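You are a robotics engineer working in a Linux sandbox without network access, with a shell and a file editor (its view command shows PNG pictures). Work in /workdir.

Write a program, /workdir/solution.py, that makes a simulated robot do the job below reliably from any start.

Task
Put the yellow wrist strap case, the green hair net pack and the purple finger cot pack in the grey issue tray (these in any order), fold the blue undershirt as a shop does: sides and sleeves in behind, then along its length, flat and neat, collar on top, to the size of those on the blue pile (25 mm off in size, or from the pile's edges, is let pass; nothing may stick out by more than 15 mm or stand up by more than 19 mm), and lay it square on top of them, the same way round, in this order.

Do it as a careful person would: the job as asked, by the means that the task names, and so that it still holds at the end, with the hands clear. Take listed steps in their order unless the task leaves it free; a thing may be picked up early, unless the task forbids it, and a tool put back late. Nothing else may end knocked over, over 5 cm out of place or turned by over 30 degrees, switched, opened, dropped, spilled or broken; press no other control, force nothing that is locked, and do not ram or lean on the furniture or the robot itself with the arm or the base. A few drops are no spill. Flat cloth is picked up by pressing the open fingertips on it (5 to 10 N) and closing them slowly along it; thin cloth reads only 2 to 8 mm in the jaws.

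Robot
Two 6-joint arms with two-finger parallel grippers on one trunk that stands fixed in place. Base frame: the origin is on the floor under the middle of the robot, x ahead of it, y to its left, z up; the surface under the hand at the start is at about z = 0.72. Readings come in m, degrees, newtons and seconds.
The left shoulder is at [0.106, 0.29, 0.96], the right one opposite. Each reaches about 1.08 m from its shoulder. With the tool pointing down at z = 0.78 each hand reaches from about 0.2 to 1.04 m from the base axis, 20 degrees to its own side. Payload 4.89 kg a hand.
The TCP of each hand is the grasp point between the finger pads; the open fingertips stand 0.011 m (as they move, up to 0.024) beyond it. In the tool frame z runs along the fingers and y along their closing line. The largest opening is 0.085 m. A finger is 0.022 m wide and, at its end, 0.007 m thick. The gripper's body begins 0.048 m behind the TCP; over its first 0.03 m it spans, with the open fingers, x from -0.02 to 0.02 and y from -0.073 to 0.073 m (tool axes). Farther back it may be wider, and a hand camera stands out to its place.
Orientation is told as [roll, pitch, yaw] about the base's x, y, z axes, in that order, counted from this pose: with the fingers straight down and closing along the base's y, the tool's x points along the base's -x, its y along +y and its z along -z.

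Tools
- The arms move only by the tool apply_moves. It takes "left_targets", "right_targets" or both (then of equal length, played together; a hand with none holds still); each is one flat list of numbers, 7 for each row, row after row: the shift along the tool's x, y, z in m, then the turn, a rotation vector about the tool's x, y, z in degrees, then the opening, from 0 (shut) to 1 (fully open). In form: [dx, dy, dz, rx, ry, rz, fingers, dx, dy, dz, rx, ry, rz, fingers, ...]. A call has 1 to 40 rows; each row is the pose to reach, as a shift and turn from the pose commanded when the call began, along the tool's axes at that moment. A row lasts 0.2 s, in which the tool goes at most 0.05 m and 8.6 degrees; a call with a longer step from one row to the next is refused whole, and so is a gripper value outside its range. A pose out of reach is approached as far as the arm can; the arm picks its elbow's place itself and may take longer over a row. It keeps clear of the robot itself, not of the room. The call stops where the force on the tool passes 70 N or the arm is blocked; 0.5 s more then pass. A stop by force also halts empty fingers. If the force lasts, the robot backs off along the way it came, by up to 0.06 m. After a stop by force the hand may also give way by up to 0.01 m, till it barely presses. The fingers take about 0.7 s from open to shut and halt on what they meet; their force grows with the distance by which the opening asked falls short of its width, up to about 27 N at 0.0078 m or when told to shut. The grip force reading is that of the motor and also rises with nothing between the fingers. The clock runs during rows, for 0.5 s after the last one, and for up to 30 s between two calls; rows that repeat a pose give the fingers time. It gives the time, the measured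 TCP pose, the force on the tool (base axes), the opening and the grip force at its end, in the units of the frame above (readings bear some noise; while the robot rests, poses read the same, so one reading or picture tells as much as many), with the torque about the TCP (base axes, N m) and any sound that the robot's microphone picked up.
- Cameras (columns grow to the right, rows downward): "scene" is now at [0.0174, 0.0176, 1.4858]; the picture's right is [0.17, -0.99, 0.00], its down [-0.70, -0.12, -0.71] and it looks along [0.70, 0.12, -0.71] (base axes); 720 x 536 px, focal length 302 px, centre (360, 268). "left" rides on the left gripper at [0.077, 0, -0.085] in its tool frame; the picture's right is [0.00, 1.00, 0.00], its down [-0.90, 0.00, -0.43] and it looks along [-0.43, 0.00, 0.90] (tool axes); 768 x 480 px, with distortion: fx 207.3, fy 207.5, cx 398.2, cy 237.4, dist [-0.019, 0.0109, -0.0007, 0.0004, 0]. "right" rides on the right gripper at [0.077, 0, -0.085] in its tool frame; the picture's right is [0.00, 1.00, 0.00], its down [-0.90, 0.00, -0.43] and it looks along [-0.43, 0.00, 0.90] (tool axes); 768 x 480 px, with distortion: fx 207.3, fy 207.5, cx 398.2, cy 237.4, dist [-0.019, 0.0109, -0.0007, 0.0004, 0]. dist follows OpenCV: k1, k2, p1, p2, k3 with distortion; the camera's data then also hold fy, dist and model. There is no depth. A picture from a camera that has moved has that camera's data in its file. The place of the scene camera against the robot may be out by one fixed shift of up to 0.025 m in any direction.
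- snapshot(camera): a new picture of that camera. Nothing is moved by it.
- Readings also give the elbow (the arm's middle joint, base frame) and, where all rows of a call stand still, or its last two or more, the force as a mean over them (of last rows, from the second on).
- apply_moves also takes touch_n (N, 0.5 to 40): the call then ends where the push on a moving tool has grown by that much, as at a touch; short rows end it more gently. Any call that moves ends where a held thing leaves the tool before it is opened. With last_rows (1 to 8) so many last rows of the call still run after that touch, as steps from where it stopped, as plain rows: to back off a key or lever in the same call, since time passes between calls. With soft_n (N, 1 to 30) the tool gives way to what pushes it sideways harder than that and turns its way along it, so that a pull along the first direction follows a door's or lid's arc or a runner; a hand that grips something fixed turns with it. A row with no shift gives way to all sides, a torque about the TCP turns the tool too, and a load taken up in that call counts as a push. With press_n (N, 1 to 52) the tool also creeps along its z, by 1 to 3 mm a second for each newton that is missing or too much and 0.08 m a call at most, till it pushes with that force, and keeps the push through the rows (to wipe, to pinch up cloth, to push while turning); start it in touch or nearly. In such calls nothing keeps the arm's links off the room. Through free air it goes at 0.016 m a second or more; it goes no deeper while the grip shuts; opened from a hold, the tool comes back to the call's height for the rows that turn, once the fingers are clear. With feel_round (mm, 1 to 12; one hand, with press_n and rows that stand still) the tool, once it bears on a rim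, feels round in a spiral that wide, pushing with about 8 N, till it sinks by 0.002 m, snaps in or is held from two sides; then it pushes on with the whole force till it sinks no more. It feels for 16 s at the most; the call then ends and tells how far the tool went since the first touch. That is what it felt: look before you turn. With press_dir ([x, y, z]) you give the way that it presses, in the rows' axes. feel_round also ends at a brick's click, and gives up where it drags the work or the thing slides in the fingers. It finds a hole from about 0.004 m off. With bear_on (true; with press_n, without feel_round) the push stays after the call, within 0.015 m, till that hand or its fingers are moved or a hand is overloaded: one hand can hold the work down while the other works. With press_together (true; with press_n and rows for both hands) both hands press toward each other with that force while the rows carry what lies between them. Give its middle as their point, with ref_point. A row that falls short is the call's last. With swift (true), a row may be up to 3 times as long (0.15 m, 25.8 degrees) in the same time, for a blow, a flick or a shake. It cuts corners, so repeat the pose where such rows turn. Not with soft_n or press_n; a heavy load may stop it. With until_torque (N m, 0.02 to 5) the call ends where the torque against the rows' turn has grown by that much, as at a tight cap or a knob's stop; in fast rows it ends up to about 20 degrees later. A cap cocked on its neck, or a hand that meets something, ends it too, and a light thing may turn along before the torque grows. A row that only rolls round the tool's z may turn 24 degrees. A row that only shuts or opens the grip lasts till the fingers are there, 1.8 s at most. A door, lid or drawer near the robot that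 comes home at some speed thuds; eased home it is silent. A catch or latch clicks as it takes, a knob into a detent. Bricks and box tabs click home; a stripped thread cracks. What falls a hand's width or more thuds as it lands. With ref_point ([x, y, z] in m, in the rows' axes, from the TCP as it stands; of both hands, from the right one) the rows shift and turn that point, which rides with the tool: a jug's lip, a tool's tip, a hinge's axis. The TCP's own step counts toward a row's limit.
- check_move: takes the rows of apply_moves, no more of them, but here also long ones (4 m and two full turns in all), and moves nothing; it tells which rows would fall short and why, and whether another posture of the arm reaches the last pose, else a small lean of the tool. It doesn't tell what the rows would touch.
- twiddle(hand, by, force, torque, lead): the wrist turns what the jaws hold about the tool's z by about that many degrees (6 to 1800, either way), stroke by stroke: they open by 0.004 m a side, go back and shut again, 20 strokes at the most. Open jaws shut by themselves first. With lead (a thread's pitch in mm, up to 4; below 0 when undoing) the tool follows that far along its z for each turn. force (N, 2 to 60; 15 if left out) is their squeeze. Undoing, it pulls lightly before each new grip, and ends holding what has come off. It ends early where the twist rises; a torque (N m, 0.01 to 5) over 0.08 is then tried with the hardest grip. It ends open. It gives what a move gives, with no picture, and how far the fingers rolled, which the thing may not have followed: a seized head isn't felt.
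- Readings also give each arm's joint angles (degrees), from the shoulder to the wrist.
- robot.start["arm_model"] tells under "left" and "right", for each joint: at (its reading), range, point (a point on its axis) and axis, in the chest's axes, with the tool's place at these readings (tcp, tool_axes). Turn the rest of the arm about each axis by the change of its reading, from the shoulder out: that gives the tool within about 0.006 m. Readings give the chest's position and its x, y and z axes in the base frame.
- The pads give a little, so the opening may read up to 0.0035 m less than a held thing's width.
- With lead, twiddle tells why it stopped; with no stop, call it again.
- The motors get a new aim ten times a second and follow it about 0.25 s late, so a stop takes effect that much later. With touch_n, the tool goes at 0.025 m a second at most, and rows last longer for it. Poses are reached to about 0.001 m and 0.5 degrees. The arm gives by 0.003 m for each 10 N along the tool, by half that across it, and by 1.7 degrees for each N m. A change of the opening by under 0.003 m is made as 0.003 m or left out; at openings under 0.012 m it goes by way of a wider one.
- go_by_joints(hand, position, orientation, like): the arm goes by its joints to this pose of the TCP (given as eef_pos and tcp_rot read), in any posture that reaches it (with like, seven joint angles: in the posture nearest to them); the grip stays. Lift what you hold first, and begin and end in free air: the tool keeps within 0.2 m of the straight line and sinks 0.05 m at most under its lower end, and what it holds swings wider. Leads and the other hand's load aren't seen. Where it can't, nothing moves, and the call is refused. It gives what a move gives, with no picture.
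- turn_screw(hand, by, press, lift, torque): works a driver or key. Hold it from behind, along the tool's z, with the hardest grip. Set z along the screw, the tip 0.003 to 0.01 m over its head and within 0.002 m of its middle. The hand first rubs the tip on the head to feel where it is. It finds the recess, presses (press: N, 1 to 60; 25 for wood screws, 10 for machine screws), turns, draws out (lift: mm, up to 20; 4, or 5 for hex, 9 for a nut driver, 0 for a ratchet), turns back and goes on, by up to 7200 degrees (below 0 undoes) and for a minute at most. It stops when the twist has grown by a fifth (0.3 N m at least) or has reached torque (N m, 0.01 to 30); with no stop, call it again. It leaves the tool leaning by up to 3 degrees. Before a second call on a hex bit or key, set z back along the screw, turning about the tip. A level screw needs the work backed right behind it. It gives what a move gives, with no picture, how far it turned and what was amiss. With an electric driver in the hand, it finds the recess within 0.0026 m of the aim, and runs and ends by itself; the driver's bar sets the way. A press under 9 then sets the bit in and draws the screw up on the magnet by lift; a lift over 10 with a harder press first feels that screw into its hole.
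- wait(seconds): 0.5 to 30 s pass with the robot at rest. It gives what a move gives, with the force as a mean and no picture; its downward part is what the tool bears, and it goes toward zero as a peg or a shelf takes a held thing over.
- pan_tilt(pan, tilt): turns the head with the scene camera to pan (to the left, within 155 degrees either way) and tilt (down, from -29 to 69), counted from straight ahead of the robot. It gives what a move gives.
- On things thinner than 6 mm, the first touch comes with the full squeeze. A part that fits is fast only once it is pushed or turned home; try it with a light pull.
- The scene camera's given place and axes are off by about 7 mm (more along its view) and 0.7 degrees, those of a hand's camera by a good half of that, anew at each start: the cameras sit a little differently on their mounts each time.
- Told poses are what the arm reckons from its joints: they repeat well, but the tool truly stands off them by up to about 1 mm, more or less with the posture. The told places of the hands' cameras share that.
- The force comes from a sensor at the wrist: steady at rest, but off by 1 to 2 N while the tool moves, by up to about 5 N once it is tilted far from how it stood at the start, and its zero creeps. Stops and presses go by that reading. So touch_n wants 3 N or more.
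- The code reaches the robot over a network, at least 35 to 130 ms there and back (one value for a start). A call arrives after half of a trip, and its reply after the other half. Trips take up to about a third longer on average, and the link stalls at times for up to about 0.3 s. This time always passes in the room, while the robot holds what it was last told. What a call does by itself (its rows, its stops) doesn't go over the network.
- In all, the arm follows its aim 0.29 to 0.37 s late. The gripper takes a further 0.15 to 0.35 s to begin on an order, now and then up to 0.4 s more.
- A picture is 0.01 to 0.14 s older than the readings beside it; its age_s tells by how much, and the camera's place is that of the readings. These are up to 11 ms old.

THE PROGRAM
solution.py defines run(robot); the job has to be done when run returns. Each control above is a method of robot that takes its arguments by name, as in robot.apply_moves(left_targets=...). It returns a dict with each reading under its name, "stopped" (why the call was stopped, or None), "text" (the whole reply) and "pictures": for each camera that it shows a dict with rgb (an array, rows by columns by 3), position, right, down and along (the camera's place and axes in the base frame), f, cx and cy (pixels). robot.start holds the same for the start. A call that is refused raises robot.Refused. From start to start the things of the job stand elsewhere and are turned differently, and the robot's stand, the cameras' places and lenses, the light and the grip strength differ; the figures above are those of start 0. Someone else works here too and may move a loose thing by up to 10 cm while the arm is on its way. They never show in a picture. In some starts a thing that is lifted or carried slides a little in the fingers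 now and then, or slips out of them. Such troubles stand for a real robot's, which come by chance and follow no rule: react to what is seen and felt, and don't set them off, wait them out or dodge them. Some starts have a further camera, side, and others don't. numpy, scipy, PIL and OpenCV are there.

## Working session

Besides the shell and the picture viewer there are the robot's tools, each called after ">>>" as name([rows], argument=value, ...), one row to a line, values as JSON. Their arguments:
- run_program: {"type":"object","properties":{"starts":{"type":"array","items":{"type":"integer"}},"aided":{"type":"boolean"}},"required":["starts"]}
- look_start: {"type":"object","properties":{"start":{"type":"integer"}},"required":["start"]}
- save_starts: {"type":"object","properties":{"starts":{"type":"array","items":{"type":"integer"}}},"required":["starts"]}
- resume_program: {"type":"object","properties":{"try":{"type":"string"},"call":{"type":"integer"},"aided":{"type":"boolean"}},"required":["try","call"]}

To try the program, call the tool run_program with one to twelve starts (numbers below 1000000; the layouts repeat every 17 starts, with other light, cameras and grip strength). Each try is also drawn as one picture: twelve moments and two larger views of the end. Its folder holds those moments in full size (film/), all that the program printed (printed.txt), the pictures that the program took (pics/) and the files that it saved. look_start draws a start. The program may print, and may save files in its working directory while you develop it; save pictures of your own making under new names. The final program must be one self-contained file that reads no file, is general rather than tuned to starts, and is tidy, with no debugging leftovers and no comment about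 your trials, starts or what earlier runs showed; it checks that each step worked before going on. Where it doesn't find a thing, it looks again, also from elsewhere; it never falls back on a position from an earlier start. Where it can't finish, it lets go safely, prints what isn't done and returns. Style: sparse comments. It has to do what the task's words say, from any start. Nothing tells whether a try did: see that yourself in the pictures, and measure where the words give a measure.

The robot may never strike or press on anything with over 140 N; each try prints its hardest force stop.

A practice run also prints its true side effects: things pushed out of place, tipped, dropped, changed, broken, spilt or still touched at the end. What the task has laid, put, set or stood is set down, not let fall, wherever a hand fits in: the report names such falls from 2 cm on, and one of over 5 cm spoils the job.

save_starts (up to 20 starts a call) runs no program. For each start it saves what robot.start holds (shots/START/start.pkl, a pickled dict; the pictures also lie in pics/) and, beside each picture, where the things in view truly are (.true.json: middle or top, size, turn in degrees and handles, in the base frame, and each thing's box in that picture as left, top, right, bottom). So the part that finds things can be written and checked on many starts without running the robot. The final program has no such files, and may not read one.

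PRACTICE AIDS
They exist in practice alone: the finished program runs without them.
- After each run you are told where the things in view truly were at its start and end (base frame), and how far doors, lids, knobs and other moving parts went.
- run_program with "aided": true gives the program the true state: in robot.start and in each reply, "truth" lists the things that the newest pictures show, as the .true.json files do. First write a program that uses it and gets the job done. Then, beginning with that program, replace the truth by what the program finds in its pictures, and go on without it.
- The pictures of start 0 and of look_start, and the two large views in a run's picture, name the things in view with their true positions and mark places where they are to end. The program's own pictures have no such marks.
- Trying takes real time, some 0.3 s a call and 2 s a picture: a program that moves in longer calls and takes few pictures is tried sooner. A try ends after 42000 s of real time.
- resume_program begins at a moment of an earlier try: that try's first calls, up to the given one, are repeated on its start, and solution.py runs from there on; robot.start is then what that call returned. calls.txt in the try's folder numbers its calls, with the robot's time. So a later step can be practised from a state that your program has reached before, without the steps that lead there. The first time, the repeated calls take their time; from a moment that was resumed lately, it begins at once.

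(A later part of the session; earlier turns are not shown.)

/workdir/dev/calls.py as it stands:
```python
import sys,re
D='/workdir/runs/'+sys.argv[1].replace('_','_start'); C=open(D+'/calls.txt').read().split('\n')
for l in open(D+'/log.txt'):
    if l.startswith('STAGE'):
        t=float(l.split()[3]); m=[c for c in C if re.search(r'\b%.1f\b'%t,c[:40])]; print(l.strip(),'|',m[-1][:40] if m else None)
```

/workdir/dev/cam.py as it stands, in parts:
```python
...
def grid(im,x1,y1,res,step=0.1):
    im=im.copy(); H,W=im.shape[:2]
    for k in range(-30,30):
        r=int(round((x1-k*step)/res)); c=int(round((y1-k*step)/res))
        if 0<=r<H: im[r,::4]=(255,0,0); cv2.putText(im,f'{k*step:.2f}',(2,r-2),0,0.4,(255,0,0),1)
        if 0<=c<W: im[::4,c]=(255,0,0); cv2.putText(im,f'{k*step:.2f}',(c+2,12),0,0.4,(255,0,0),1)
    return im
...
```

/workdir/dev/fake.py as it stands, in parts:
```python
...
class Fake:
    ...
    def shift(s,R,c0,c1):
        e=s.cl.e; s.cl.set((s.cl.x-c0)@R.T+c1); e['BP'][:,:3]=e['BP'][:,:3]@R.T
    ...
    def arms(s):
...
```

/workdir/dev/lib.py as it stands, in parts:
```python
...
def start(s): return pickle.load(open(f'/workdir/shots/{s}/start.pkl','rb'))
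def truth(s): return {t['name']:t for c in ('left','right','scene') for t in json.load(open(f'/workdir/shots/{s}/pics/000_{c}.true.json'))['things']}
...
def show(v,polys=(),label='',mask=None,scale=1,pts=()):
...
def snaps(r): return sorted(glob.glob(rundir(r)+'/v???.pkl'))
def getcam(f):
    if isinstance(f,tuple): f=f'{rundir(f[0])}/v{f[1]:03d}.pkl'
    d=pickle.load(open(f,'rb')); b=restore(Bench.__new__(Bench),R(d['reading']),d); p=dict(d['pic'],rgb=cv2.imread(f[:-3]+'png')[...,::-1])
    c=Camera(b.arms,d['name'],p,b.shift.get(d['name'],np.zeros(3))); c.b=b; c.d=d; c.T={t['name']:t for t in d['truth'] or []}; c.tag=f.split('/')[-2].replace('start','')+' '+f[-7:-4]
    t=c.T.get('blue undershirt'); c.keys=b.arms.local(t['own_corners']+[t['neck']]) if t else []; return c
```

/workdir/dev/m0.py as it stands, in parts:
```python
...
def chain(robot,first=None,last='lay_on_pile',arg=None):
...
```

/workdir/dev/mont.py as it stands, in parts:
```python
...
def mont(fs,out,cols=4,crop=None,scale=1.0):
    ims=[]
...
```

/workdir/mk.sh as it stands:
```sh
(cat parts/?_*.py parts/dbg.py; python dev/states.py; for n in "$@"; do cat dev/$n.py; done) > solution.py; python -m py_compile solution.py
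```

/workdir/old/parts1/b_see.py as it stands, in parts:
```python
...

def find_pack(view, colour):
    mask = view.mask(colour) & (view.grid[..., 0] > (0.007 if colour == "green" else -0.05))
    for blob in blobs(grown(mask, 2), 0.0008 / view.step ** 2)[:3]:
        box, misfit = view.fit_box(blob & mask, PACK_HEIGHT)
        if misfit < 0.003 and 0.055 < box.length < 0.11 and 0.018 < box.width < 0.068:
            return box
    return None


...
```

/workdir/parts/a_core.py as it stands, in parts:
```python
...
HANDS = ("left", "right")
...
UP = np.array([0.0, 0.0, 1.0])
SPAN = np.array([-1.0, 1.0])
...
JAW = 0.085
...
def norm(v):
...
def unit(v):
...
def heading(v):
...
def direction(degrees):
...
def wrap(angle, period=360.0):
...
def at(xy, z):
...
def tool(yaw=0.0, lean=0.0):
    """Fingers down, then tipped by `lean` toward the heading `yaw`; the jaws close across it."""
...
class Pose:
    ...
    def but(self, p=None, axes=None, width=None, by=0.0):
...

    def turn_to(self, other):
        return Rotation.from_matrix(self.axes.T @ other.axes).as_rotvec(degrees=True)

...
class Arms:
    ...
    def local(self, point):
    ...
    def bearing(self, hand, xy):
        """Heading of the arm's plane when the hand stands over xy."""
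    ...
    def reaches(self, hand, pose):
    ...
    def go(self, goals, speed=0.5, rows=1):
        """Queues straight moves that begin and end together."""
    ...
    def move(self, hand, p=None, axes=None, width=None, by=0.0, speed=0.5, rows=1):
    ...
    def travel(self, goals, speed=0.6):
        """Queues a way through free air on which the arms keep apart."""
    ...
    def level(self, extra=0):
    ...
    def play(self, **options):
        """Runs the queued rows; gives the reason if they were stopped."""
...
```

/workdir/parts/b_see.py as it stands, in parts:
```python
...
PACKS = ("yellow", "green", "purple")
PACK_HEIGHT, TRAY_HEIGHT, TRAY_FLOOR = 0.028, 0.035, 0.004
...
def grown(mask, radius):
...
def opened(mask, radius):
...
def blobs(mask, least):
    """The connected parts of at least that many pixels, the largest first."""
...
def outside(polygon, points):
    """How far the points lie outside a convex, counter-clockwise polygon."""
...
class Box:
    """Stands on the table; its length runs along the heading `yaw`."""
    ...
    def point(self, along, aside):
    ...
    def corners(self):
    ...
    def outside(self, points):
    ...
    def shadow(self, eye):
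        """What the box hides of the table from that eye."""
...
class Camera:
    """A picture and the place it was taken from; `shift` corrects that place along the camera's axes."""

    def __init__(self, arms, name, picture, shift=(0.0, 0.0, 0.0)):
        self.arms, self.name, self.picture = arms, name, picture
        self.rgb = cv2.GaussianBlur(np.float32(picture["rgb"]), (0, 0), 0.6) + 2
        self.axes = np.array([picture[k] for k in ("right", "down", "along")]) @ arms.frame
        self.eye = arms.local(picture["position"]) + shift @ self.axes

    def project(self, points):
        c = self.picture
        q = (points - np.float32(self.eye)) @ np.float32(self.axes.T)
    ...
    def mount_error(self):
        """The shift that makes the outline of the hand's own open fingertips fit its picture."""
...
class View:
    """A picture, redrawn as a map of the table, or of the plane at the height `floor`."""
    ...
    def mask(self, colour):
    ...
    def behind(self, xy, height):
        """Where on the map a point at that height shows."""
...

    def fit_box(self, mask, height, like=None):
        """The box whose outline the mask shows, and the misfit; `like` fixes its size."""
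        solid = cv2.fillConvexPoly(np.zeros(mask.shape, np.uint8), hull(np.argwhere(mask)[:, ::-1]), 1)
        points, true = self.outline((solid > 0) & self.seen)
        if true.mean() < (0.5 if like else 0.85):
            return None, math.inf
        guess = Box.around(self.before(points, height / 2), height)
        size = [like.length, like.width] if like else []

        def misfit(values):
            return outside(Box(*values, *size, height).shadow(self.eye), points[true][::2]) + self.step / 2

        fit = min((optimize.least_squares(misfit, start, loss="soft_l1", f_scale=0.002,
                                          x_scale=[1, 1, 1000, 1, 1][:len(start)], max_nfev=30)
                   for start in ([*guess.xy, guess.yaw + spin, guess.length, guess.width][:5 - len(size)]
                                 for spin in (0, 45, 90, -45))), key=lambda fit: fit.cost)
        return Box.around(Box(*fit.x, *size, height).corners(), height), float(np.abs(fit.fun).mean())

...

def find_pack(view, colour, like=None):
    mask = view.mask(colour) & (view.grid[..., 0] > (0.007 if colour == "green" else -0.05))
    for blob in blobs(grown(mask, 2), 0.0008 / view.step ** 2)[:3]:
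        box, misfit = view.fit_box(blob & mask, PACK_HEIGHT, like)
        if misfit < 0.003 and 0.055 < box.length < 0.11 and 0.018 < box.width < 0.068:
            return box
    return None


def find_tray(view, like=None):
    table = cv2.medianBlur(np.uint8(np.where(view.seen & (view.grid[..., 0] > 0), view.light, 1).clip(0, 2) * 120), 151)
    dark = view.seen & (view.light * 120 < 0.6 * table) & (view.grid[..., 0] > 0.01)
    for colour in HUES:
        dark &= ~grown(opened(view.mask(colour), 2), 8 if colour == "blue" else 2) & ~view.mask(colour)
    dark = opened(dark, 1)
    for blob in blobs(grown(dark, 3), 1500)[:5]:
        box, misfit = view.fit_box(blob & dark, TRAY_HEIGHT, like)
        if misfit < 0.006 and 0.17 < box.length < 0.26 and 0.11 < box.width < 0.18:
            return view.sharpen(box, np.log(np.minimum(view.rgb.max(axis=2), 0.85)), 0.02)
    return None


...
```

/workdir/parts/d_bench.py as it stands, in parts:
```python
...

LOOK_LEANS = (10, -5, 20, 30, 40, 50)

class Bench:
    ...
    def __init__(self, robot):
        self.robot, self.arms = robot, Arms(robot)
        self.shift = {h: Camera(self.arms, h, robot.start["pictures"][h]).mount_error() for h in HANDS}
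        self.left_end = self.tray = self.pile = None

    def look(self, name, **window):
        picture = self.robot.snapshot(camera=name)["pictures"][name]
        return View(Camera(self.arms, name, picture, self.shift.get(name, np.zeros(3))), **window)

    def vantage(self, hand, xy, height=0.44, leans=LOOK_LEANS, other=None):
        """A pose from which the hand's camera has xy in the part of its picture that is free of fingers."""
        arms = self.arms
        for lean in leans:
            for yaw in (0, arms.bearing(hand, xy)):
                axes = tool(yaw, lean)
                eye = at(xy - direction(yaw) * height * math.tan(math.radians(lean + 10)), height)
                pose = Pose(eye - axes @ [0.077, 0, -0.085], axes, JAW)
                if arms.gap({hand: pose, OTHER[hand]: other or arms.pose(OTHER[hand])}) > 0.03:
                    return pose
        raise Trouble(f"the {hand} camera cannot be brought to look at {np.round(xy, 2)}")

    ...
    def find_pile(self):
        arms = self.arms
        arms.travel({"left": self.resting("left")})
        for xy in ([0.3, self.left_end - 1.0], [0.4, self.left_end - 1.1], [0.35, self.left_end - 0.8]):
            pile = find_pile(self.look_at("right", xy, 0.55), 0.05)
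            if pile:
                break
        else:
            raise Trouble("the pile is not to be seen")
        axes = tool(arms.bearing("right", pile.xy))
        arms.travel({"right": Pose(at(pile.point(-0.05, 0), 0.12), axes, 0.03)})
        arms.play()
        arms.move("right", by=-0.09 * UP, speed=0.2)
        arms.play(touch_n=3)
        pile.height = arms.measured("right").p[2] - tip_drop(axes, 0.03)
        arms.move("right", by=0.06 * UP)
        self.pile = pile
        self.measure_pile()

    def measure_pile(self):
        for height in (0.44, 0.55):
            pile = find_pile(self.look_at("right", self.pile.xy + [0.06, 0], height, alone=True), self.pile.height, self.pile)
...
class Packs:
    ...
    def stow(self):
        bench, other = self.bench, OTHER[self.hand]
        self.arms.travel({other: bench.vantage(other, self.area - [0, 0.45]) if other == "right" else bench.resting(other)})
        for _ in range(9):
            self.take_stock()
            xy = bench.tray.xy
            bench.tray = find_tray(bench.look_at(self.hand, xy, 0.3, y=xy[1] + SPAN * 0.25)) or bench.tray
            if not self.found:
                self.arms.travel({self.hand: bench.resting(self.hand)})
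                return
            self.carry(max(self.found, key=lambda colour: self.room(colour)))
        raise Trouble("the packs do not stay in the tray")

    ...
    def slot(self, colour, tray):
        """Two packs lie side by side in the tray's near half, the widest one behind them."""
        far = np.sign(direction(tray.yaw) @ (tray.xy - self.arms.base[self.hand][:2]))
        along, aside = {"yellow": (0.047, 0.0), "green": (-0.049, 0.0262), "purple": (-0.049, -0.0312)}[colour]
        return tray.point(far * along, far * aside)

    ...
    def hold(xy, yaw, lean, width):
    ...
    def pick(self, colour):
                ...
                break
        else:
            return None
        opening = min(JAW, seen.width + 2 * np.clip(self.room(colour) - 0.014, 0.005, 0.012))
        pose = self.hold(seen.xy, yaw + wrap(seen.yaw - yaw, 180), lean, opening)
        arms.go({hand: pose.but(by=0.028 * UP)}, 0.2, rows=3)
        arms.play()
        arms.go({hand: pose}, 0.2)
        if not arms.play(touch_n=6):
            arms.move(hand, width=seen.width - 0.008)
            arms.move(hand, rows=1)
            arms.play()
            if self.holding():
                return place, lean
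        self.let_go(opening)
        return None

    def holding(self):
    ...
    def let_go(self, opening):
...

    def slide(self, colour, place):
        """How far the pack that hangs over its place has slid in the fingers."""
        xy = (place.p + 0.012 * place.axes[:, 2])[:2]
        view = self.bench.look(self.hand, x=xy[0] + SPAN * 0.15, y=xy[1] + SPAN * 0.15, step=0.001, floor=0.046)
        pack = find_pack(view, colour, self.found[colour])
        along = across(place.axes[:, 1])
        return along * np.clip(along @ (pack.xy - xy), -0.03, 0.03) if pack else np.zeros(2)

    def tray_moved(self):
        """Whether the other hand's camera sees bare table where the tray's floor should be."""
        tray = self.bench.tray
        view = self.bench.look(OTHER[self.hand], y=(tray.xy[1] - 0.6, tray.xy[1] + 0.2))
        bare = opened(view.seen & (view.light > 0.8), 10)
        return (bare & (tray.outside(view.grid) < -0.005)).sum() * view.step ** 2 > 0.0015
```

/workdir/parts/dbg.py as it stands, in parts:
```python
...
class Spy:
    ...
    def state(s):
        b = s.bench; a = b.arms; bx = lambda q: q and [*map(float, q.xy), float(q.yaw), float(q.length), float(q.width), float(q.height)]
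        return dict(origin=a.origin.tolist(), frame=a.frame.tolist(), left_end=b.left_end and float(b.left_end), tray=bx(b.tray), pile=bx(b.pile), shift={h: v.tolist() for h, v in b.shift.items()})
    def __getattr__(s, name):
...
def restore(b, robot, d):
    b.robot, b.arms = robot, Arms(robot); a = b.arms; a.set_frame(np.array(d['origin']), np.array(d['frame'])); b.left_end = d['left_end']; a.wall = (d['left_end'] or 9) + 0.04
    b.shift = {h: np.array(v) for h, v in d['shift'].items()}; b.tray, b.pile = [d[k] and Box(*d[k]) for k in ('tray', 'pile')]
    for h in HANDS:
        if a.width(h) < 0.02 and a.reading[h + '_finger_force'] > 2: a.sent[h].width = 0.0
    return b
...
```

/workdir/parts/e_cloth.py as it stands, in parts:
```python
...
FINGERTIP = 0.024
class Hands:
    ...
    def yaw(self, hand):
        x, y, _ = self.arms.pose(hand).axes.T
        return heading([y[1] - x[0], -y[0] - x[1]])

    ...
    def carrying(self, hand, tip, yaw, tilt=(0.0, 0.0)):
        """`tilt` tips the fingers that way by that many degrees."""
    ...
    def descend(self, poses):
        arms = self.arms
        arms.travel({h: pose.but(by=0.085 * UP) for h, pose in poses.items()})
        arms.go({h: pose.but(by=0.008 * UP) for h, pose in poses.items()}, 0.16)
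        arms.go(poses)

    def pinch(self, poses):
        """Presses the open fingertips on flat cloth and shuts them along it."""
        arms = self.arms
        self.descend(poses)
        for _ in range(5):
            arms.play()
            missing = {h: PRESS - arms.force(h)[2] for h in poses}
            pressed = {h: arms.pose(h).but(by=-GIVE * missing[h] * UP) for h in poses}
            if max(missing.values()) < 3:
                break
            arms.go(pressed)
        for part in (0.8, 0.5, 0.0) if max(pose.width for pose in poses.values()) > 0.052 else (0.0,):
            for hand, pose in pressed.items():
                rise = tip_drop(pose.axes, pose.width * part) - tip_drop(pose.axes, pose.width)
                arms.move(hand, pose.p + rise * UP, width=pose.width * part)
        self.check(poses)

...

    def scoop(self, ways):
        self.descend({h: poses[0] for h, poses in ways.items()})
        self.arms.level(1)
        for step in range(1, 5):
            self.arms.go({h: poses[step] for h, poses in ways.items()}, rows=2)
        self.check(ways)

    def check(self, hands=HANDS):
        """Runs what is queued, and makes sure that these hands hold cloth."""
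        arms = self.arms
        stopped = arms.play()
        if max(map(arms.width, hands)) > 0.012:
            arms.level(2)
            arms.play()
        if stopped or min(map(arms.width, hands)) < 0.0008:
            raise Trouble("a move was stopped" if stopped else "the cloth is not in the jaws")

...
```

View /workdir/v/a.png

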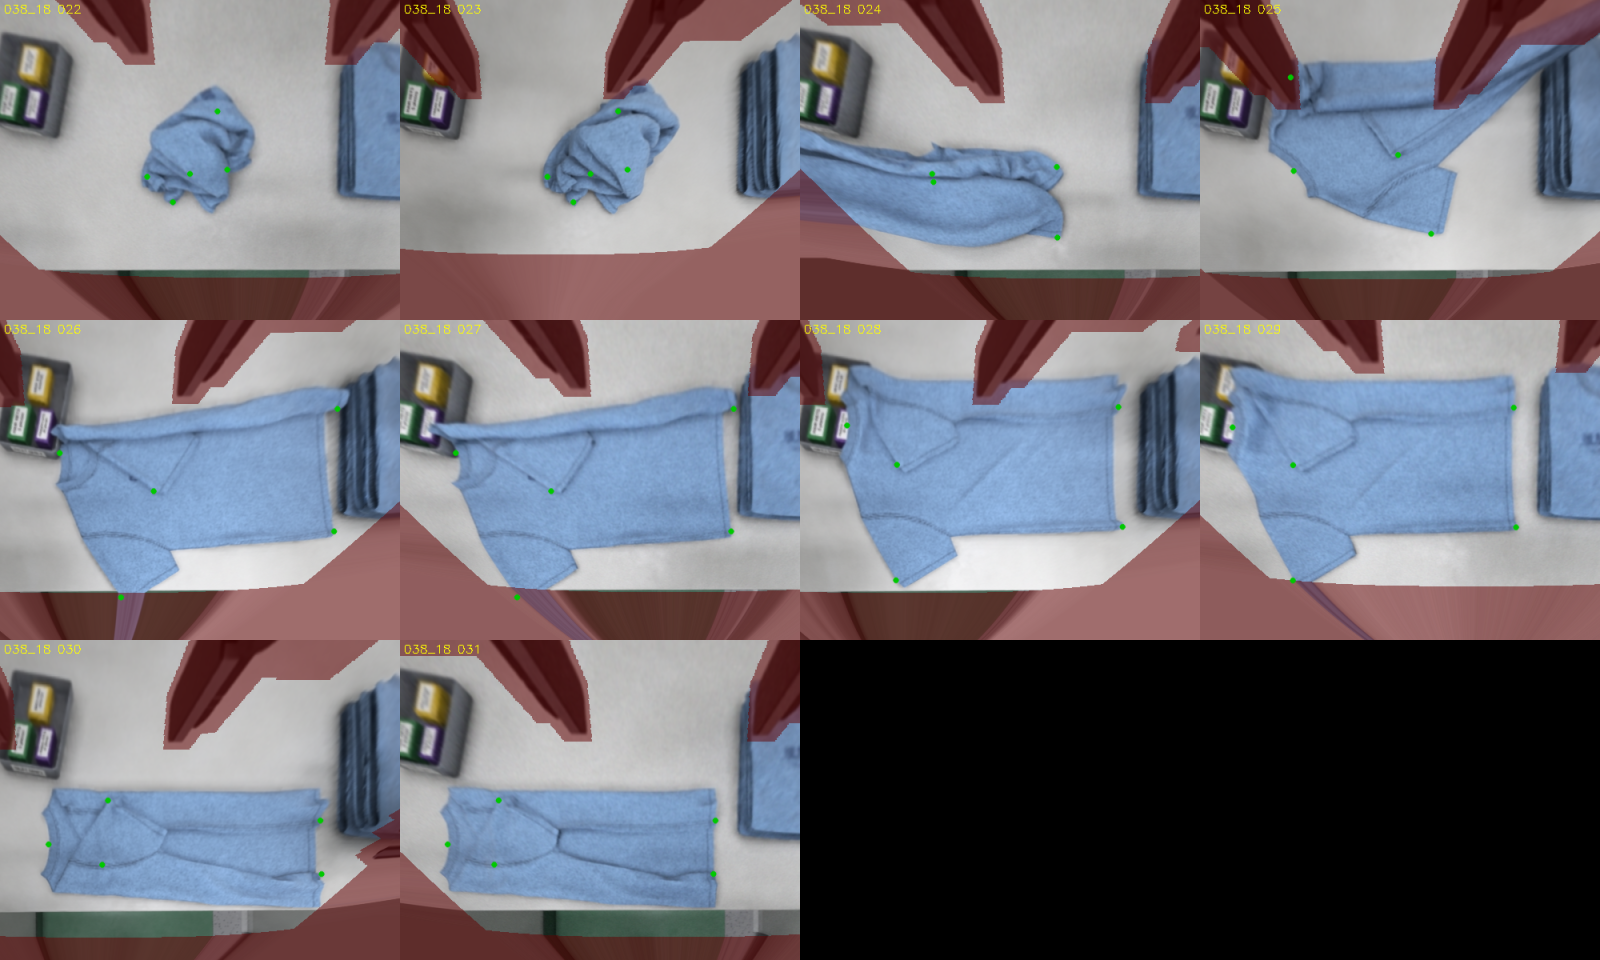

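```bash
cd /workdir/dev && grep -B1 -E 'slide|#15 |#60 ' ../runs/038_start38/log.txt | grep snap | cut -c1-16 | tr '\n' ' '; python - <<'E'
from lib import *
T=truth(0); print([(k,t.get('size')) for k,t in T.items()])
import re
L=open('../runs/038_start38/log.txt').read().split('\n'); ks=[int(L[i-1][8:11]) for i,l in enumerate(L) if l.startswith('slide')]
ims=[]
for k in [10,11,ks[0],ks[-1],ks[-1]+2,ks[-1]+3]:
    c=getcam(('038_38',k)); fl=0.046*(k in ks); v=View(c,x=(0.2,0.58),y=(0.26,0.56),step=0.001,floor=fl); P=[]
    for col in PACKS:
        m=v.mask(col)
        for bl in blobs(grown(m,2),800)[:1]:
            b,mis=v.fit_box(bl&m,PACK_HEIGHT,Box(0,0,0,0.09,0.035 if col=='purple' else 0.045,0) if fl else None); print(k,col,b and np.round([*b.xy,b.yaw,b.length,b.width],3),round(mis,4)); P+=[b.shadow(v.eye)] if b else []
    ims.append(show(v,P,k))
mont(ims,'/workdir/v/a.png',6,scale=0.8)
E
```

```text
  snap v016 left   snap v017 left   snap v024 left   snap v025 left   snap v032 left   snap v037 left [('yellow wrist strap case', [0.08, 0.048, 0.026]), ('tray', [0.134, 0.204]), ('green hair net pack', [0.084, 0.044, 0.03]), ('purple finger cot pack', [0.076, 0.034, 0.03]), ('blue undershirt', None)]
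10 yellow [ 2.68e-01  4.28e-01 -8.73e+01  7.90e-02  4.50e-02] 0.0006
11 yellow [ 2.6800e-01  4.3100e-01 -8.7867e+01  7.8000e-02  5.0000e-02] 0.0005
16 purple [ 3.6200e-01  4.1200e-01 -5.0569e+01  9.0000e-02  3.5000e-02] 0.004
37 green [  0.39    0.453 -36.521   0.09    0.045] 0.0026
37 purple [  0.363   0.398 -11.8     0.09    0.035] 0.0041
39 yellow [ 2.6700e-01  4.3100e-01 -8.9127e+01  8.0000e-02  4.9000e-02] 0.0004
39 green [  0.386   0.462 -35.439   0.089   0.049] 0.0004
39 purple [  0.348   0.414 -35.168   0.081   0.039] 0.0004
40 yellow [ 2.7400e-01  4.1800e-01 -8.8692e+01  7.6000e-02  4.9000e-02] 0.0006
40 green None inf
40 purple [  0.361   0.403 -34.15    0.082   0.039] 0.0005
```

View /workdir/v/a.png

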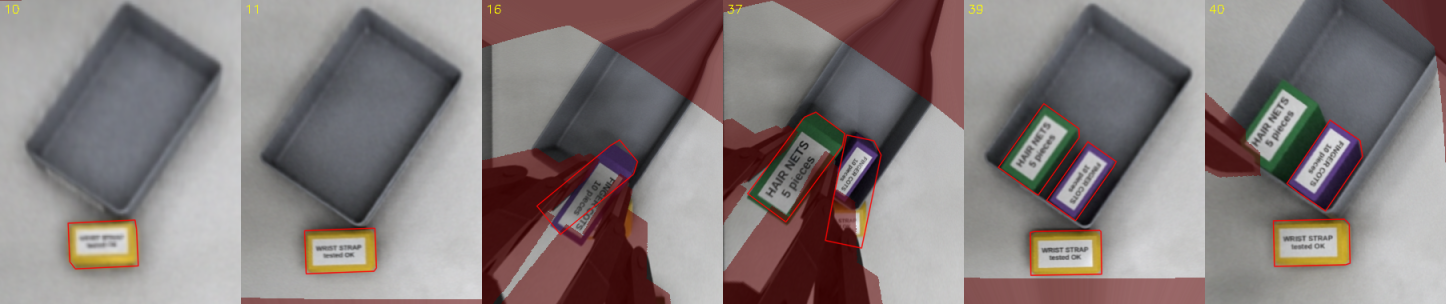

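```bash
cd /workdir/dev && cat > t4.py <<'E'
from lib import *
ims=[]
for r in sys.argv[1].split(','):
  n=0
  for f in snaps(r):
    c=getcam(f)
    if c.name!='left' or 'tray' not in c.T or not 0.28<c.eye[2]<0.32 or n>=int(sys.argv[2]) or c.eye[1]<0.15: continue
    tr=c.arms.local(c.T['tray']['top']); tb=Box(*tr[:2],wrap(c.T['tray']['yaw']-heading(c.arms.frame[:,0])+90,180),0.204,0.134,0.035)
    v=View(c,y=tr[1]+SPAN*0.25); t=find_tray(v); n+=1
    print(c.tag,np.round(c.eye,3),np.round(c.b.shift['left'],4),t and np.round([(t.xy-tb.xy)@direction(tb.yaw),(t.xy-tb.xy)@direction(tb.yaw+90),t.yaw-tb.yaw,t.length,t.width],4))
    ims.append(show(View(c,x=tr[0]+SPAN*0.17,y=tr[1]+SPAN*0.15,step=0.001),[v.behind(b.corners(),0.035) for b in (t,tb) if b],c.tag))
mont(ims,'/workdir/v/a.png',6,scale=0.8)
E
python t4.py 038_38,037_38,038_18,015_1,015_21 2
```

```text
038_38 008 [0.306 0.414 0.299] [ 0.0081 -0.006  -0.0024] [-0.0091 -0.0025 -1.0595  0.2088  0.1353]
038_38 013 [0.306 0.414 0.299] [ 0.0081 -0.006  -0.0024] [-0.0092 -0.0028 -0.2931  0.2089  0.1353]
037_38 008 [0.305 0.414 0.298] [ 0.0081 -0.006  -0.0024] [-0.0093 -0.0026 -0.9924  0.209   0.1353]
037_38 014 [0.305 0.413 0.299] [ 0.0081 -0.006  -0.0024] [-0.0091 -0.0024 -1.0495  0.209   0.1354]
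038_18 006 [0.331 0.364 0.305] [-0.0033  0.0006 -0.0036] [ 0.0012 -0.0031  0.0873  0.2044  0.1323]
038_18 011 [0.33  0.365 0.305] [-0.0033  0.0006 -0.0036] [ 0.001  -0.003   0.0444  0.2047  0.1327]
015_1 006 [0.332 0.363 0.304] [ 0.0003 -0.0036 -0.0054] [-0.0017 -0.      0.4105  0.2056  0.1327]
015_1 010 [0.333 0.362 0.302] [ 0.0003 -0.0036 -0.0054] [-0.002   0.      0.2832  0.2055  0.1325]
015_21 008 [0.302 0.397 0.296] [-0.0012  0.0009  0.006 ] [ 1.000e-04 -2.900e-03 -3.349e-01  2.026e-01  1.312e-01]
015_21 014 [0.307 0.405 0.298] [-0.0012  0.0009  0.006 ] [ 0.     -0.0027 -0.1545  0.2025  0.1306]
```

View /workdir/v/a.png

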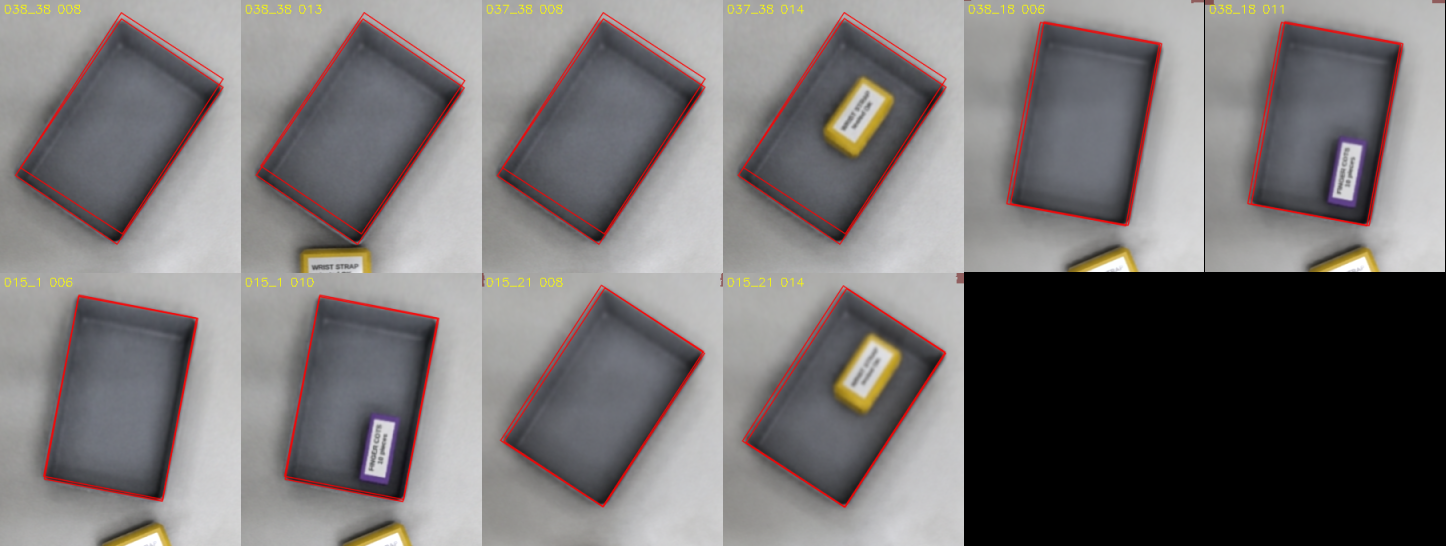

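```bash
cd /workdir && python - <<'E'
s=open('parts/b_see.py').read()
s=s.replace('''    """A picture and the place it was taken from; `shift` corrects that place along the camera's axes."""

    def __init__(self, arms, name, picture, shift=(0.0, 0.0, 0.0)):''','''    """A picture and the place it was taken from; `shift` and `spin`, in the camera's axes, correct that place."""

    def __init__(self, arms, name, picture, shift=np.zeros(3), spin=np.zeros(3)):''')
s=s.replace('''        self.eye = arms.local(picture["position"]) + shift @ self.axes
''','''        self.eye = arms.local(picture["position"]) + shift @ self.axes
        self.axes = Rotation.from_rotvec(spin).as_matrix().T @ self.axes
''')
s=s.replace('''def find_pack(view, colour, like=None):''','''def find_pack(view, colour):''').replace("view.fit_box(blob & mask, PACK_HEIGHT, like)","view.fit_box(blob & mask, PACK_HEIGHT)").replace("if misfit < 0.003 and 0.055","if misfit < 0.004 and 0.055")
s=s.replace("def find_tray(view, like=None):","def find_tray(view):").replace("TRAY_HEIGHT, like)","TRAY_HEIGHT)")
s=s.replace('''    def fit_box(self, mask, height, like=None):
        """The box whose outline the mask shows, and the misfit; `like` fixes its size."""''','''    def fit_box(self, mask, height):
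        """The box whose outline the mask shows, and the misfit."""''').replace("(0.5 if like else 0.85)","0.85").replace('''        size = [like.length, like.width] if like else []
''','').replace("Box(*values, *size, height)","Box(*values, height)").replace("[:len(start)]","").replace("[:5 - len(size)]","").replace("Box(*fit.x, *size, height)","Box(*fit.x, height)")
open('parts/b_see.py','w').write(s)

s=open('parts/d_bench.py').read()
s=s.replace('''        self.shift = {h: Camera(self.arms, h, robot.start["pictures"][h]).mount_error() for h in HANDS}''','''        self.mount = {h: [Camera(self.arms, h, robot.start["pictures"][h]).mount_error()] for h in HANDS}''')
s=s.replace('''picture, self.shift.get(name, np.zeros(3))), **window)
''','''picture, *self.mount.get(name, ())), **window)

    def calibrate(self, hand, xy, height=0.4):
        """Finds the tilt of a hand's camera from two pictures of one place, taken a third of a turn apart."""
        arms, maps = self.arms, []
        turns = [tool(arms.bearing(hand, xy) + spin) for spin in (-60, 60)]
        poses = [Pose(at(xy, height) - axes @ EYE, axes, JAW) for axes in turns]
        if not all(arms.reaches(hand, pose) for pose in poses):
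            return
        for pose in poses:
            arms.travel({hand: pose})
            arms.level(1)
            arms.play()
            view = self.look(hand, x=xy[0] + SPAN * 0.18, y=xy[1] + SPAN * 0.18, step=0.001)
            maps.append(np.float32(ndimage.gaussian_laplace(view.light, 3) * ~grown(~view.seen, 12)))
        moved = (np.array(cv2.minMaxLoc(cv2.matchTemplate(maps[0], maps[1][25:-25, 25:-25], cv2.TM_CCORR))[3]) - 25) / 1000
        error = turns[1][:, :2] @ np.linalg.solve((turns[0] - turns[1])[:2, :2], moved)
        spin, camera = np.cross(UP, error) / pose.p[2], view.camera
        self.mount[hand] = [self.mount[hand][0] + camera.axes @ np.cross(spin, camera.eye - pose.p), camera.axes @ spin]
''')
s=s.replace("eye - axes @ [0.077, 0, -0.085]","eye - axes @ EYE").replace("LOOK_LEANS = (10","EYE = np.array([0.077, 0.0, -0.085])\nLOOK_LEANS = (10")
s=s.replace('''        self.pile = pile
        self.measure_pile()
''','''        self.pile = pile
        self.calibrate("right", pile.point(-0.1, 0.07))
        self.calibrate("left", np.array([min(0.1, arms.base["left"][0] + 0.75), self.left_end - 0.25]))
        self.measure_pile()
''')
a=s.index("    def slide(self"); b=s.index("    def tray_moved")
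s=s[:a]+'''    def slide(self, colour, place):
        """How far the pack that hangs over its place has slid in the fingers."""
        pack, xy, along = self.found[colour], (place.p + 0.012 * place.axes[:, 2])[:2], unit(place.axes[:2, 0])
        view = self.bench.look(self.hand, x=xy[0] + SPAN * 0.1, y=xy[1] + SPAN * 0.1, step=0.001, floor=0.046)
        seen = view.grid[opened(view.mask(colour), 2)] @ along
        due = Box(*xy, heading(along), pack.length, pack.width, PACK_HEIGHT).shadow(view.eye) @ along
        return along * (np.clip(seen.max() - due.max(), -0.03, 0.03) if len(seen) else 0.0)

    def nudge(self, colour):
        """Slides a pack that the fingers cannot get around, with their tips on its top."""
        arms, hand, pack, tray = self.arms, self.hand, self.found[colour], self.bench.tray
        others = [box for box in (*self.found.values(), tray) if box is not pack]
        way = pack.xy - min(others, key=lambda box: box.outside(pack.xy)).xy
        if tray.outside(pack.xy) < 0:
            way = self.slot(colour, tray) - pack.xy
        poses = [self.hold(pack.xy, arms.bearing(hand, pack.xy), lean, 0.012) for lean in (0, 15, 30)]
        pose = next((pose for pose in poses if arms.reaches(hand, pose.but(by=0.1 * UP))), poses[-1])
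        arms.travel({hand: pose.but(by=0.07 * UP)})
        arms.play()
        arms.go({hand: pose.but(by=0.01 * UP)}, 0.2)
        if arms.play(touch_n=3):
            arms.move(hand, by=-0.001 * UP)
            arms.move(hand, by=at(unit(way) * min(norm(way), 0.03), 0), speed=0.05)
        arms.move(hand, by=0.05 * UP)

'''+s[b:]
s=s.replace('''        if not arms.play(touch_n=6):
            arms.move(hand, width=seen.width - 0.008)
            arms.move(hand, rows=1)
            arms.play()
            if self.holding():
                return place, lean
        self.let_go(opening)
        return None
''','''        if arms.play(touch_n=6):
            arms.move(hand, by=0.05 * UP)
            return self.nudge(colour)
        arms.move(hand, width=seen.width - 0.008)
        arms.move(hand, rows=1)
        arms.play()
        return (place, lean) if self.holding() else self.let_go(opening)
''').replace("for _ in range(9):","for _ in range(14):")
s=s.replace('{"yellow": (0.047, 0.0), "green": (-0.049, 0.0262), "purple": (-0.049, -0.0312)}','{"yellow": (0.048, 0.0), "green": (-0.046, 0.0262), "purple": (-0.047, -0.0312)}')
open('parts/d_bench.py','w').write(s)

s=open('parts/e_cloth.py').read()
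a=s.index("    def scoop(self"); b=s.index("    def check(")
s=s[:a]+'''    def scoop(self, ways):
        """One hand after the other scoops and stands upright again, which leaves the most room between them."""
        arms = self.arms
        upright = {h: self.carrying(h, poses[-1].p + FINGERTIP * poses[-1].axes[:, 2] + 0.006 * UP, poses[-1].yaw(),
                                    20 * poses[-1].axes[:2, 2]) for h, poses in ways.items()}
        arms.travel({h: poses[0].but(by=0.085 * UP) for h, poses in ways.items()})
        for hand, poses in ways.items():
            self.descend({hand: poses[0]})
            arms.level(1)
            for pose in poses[1:]:
                arms.go({hand: pose}, rows=2)
            self.check([hand])
            arms.go({hand: upright[hand] or poses[-1]}, 0.2)
        arms.level()

'''+s[b:]
s=s.replace('''        x, y, _ = self.arms.pose(hand).axes.T
        return heading([y[1] - x[0], -y[0] - x[1]])''','''        return self.arms.pose(hand).yaw()''')
s=s.replace('''        arms.travel({h: pose.but(by=0.085 * UP) for h, pose in poses.items()})
        arms.go({h: pose.but(by=0.008''','''        arms.go({h: pose.but(by=0.008''').replace('''        self.descend(poses)
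        for _ in range(5):''','''        arms.travel({h: pose.but(by=0.085 * UP) for h, pose in poses.items()})
        self.descend(poses)
        for _ in range(5):''')
open('parts/e_cloth.py','w').write(s)
s=open('parts/a_core.py').read()
s=s.replace('''    def turn_to(self, other):''','''    def yaw(self):
        x, y, _ = self.axes.T
        return heading([y[1] - x[0], -y[0] - x[1]])

    def turn_to(self, other):''')
open('parts/a_core.py','w').write(s)
s=open('parts/dbg.py').read()
s=s.replace("shift={h: v.tolist() for h, v in b.shift.items()}","shift={h: np.array(v).tolist() for h, v in b.mount.items()}").replace("b.shift = {h: np.array(v) for h, v in d['shift'].items()}","b.mount = {h: list(np.array(v).reshape(-1, 3)) for h, v in d['shift'].items()}")
open('parts/dbg.py','w').write(s)
E
sed -i "s/b.shift.get(d\['name'\],np.zeros(3))/*b.mount.get(d['name'],())/" dev/lib.py; sed -i "s/c.b.shift\['left'\]/c.b.mount['left']/; s/,4),t and/,4).tolist(),t and/" dev/t4.py; grep -n "shift" dev/st.py dev/z.py | cut -c1-120
cat > dev/m2.py <<'E'
@logged
def run(robot): chain(robot,'fold_length')
E
sh mk.sh m0 m2; python dev/calls.py 038_18; python dev/dry.py 038_18 31 2500 | cut -c1-200
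```

```text
STAGE trail t 74.5 None | 55 74.5 s apply_moves
STAGE take_diagonal t 91.0 None | 65 91.0 s apply_moves
STAGE take_neck t 109.1 None | 72 109.1 s apply_moves
STAGE fold_far_side t 134.6 None | 80 134.6 s apply_moves
STAGE fold_near_side t 156.5 None | 91 156.5 s apply_moves
STAGE fold_length t 172.9 None | 98 172.9 s apply_moves
wall 14:05:02
STAGE fold_length t 177.1 None
#1 [0s t=178.0] 2 |l [0.125,0.232,0.33] F[0.0,0.0,8.0] w0.085 |r [0.125,-0.209,0.331] F[0.0,0.0,8.0] w0.0847 
  snap v001 left [[0.222, -0.32, 0.011], [0.091, -0.313, 0.018], [0.266, 0.198, 0.02], [0.114, 0.211, 0.017], [0.168, 0.344, 0.002]] top 0.749
#2 [0s t=178.9] 2 |l [0.125,0.232,0.33] F[0.0,0.0,8.0] w0.085 |r [0.125,-0.208,0.33] F[0.0,0.0,8.0] w0.085 
  snap v002 right [[0.222, -0.32, 0.011], [0.091, -0.313, 0.018], [0.266, 0.198, 0.02], [0.114, 0.211, 0.017], [0.168, 0.344, 0.002]] top 0.749
gaps [0.15, 0.15, 0.14, 0.07, -0.01, 0.02, 0.04, 0.06, 0.07, 0.07, 0.07, 0.07, 0.07, 0.07, 0.06, 0.06, 0.06, 0.06] ('left', array([ 0.016, -0.31 ,  0.111]), array([ 0.24,  0.04, -0.97]), True, -15) ('
FAIL run:1270 run:1301 chain:1297 fold_length:1157 scoop:999 check:1006 _spyplay:1276 play:268 Trouble: a move is out of reach or brings the arms too close together
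```

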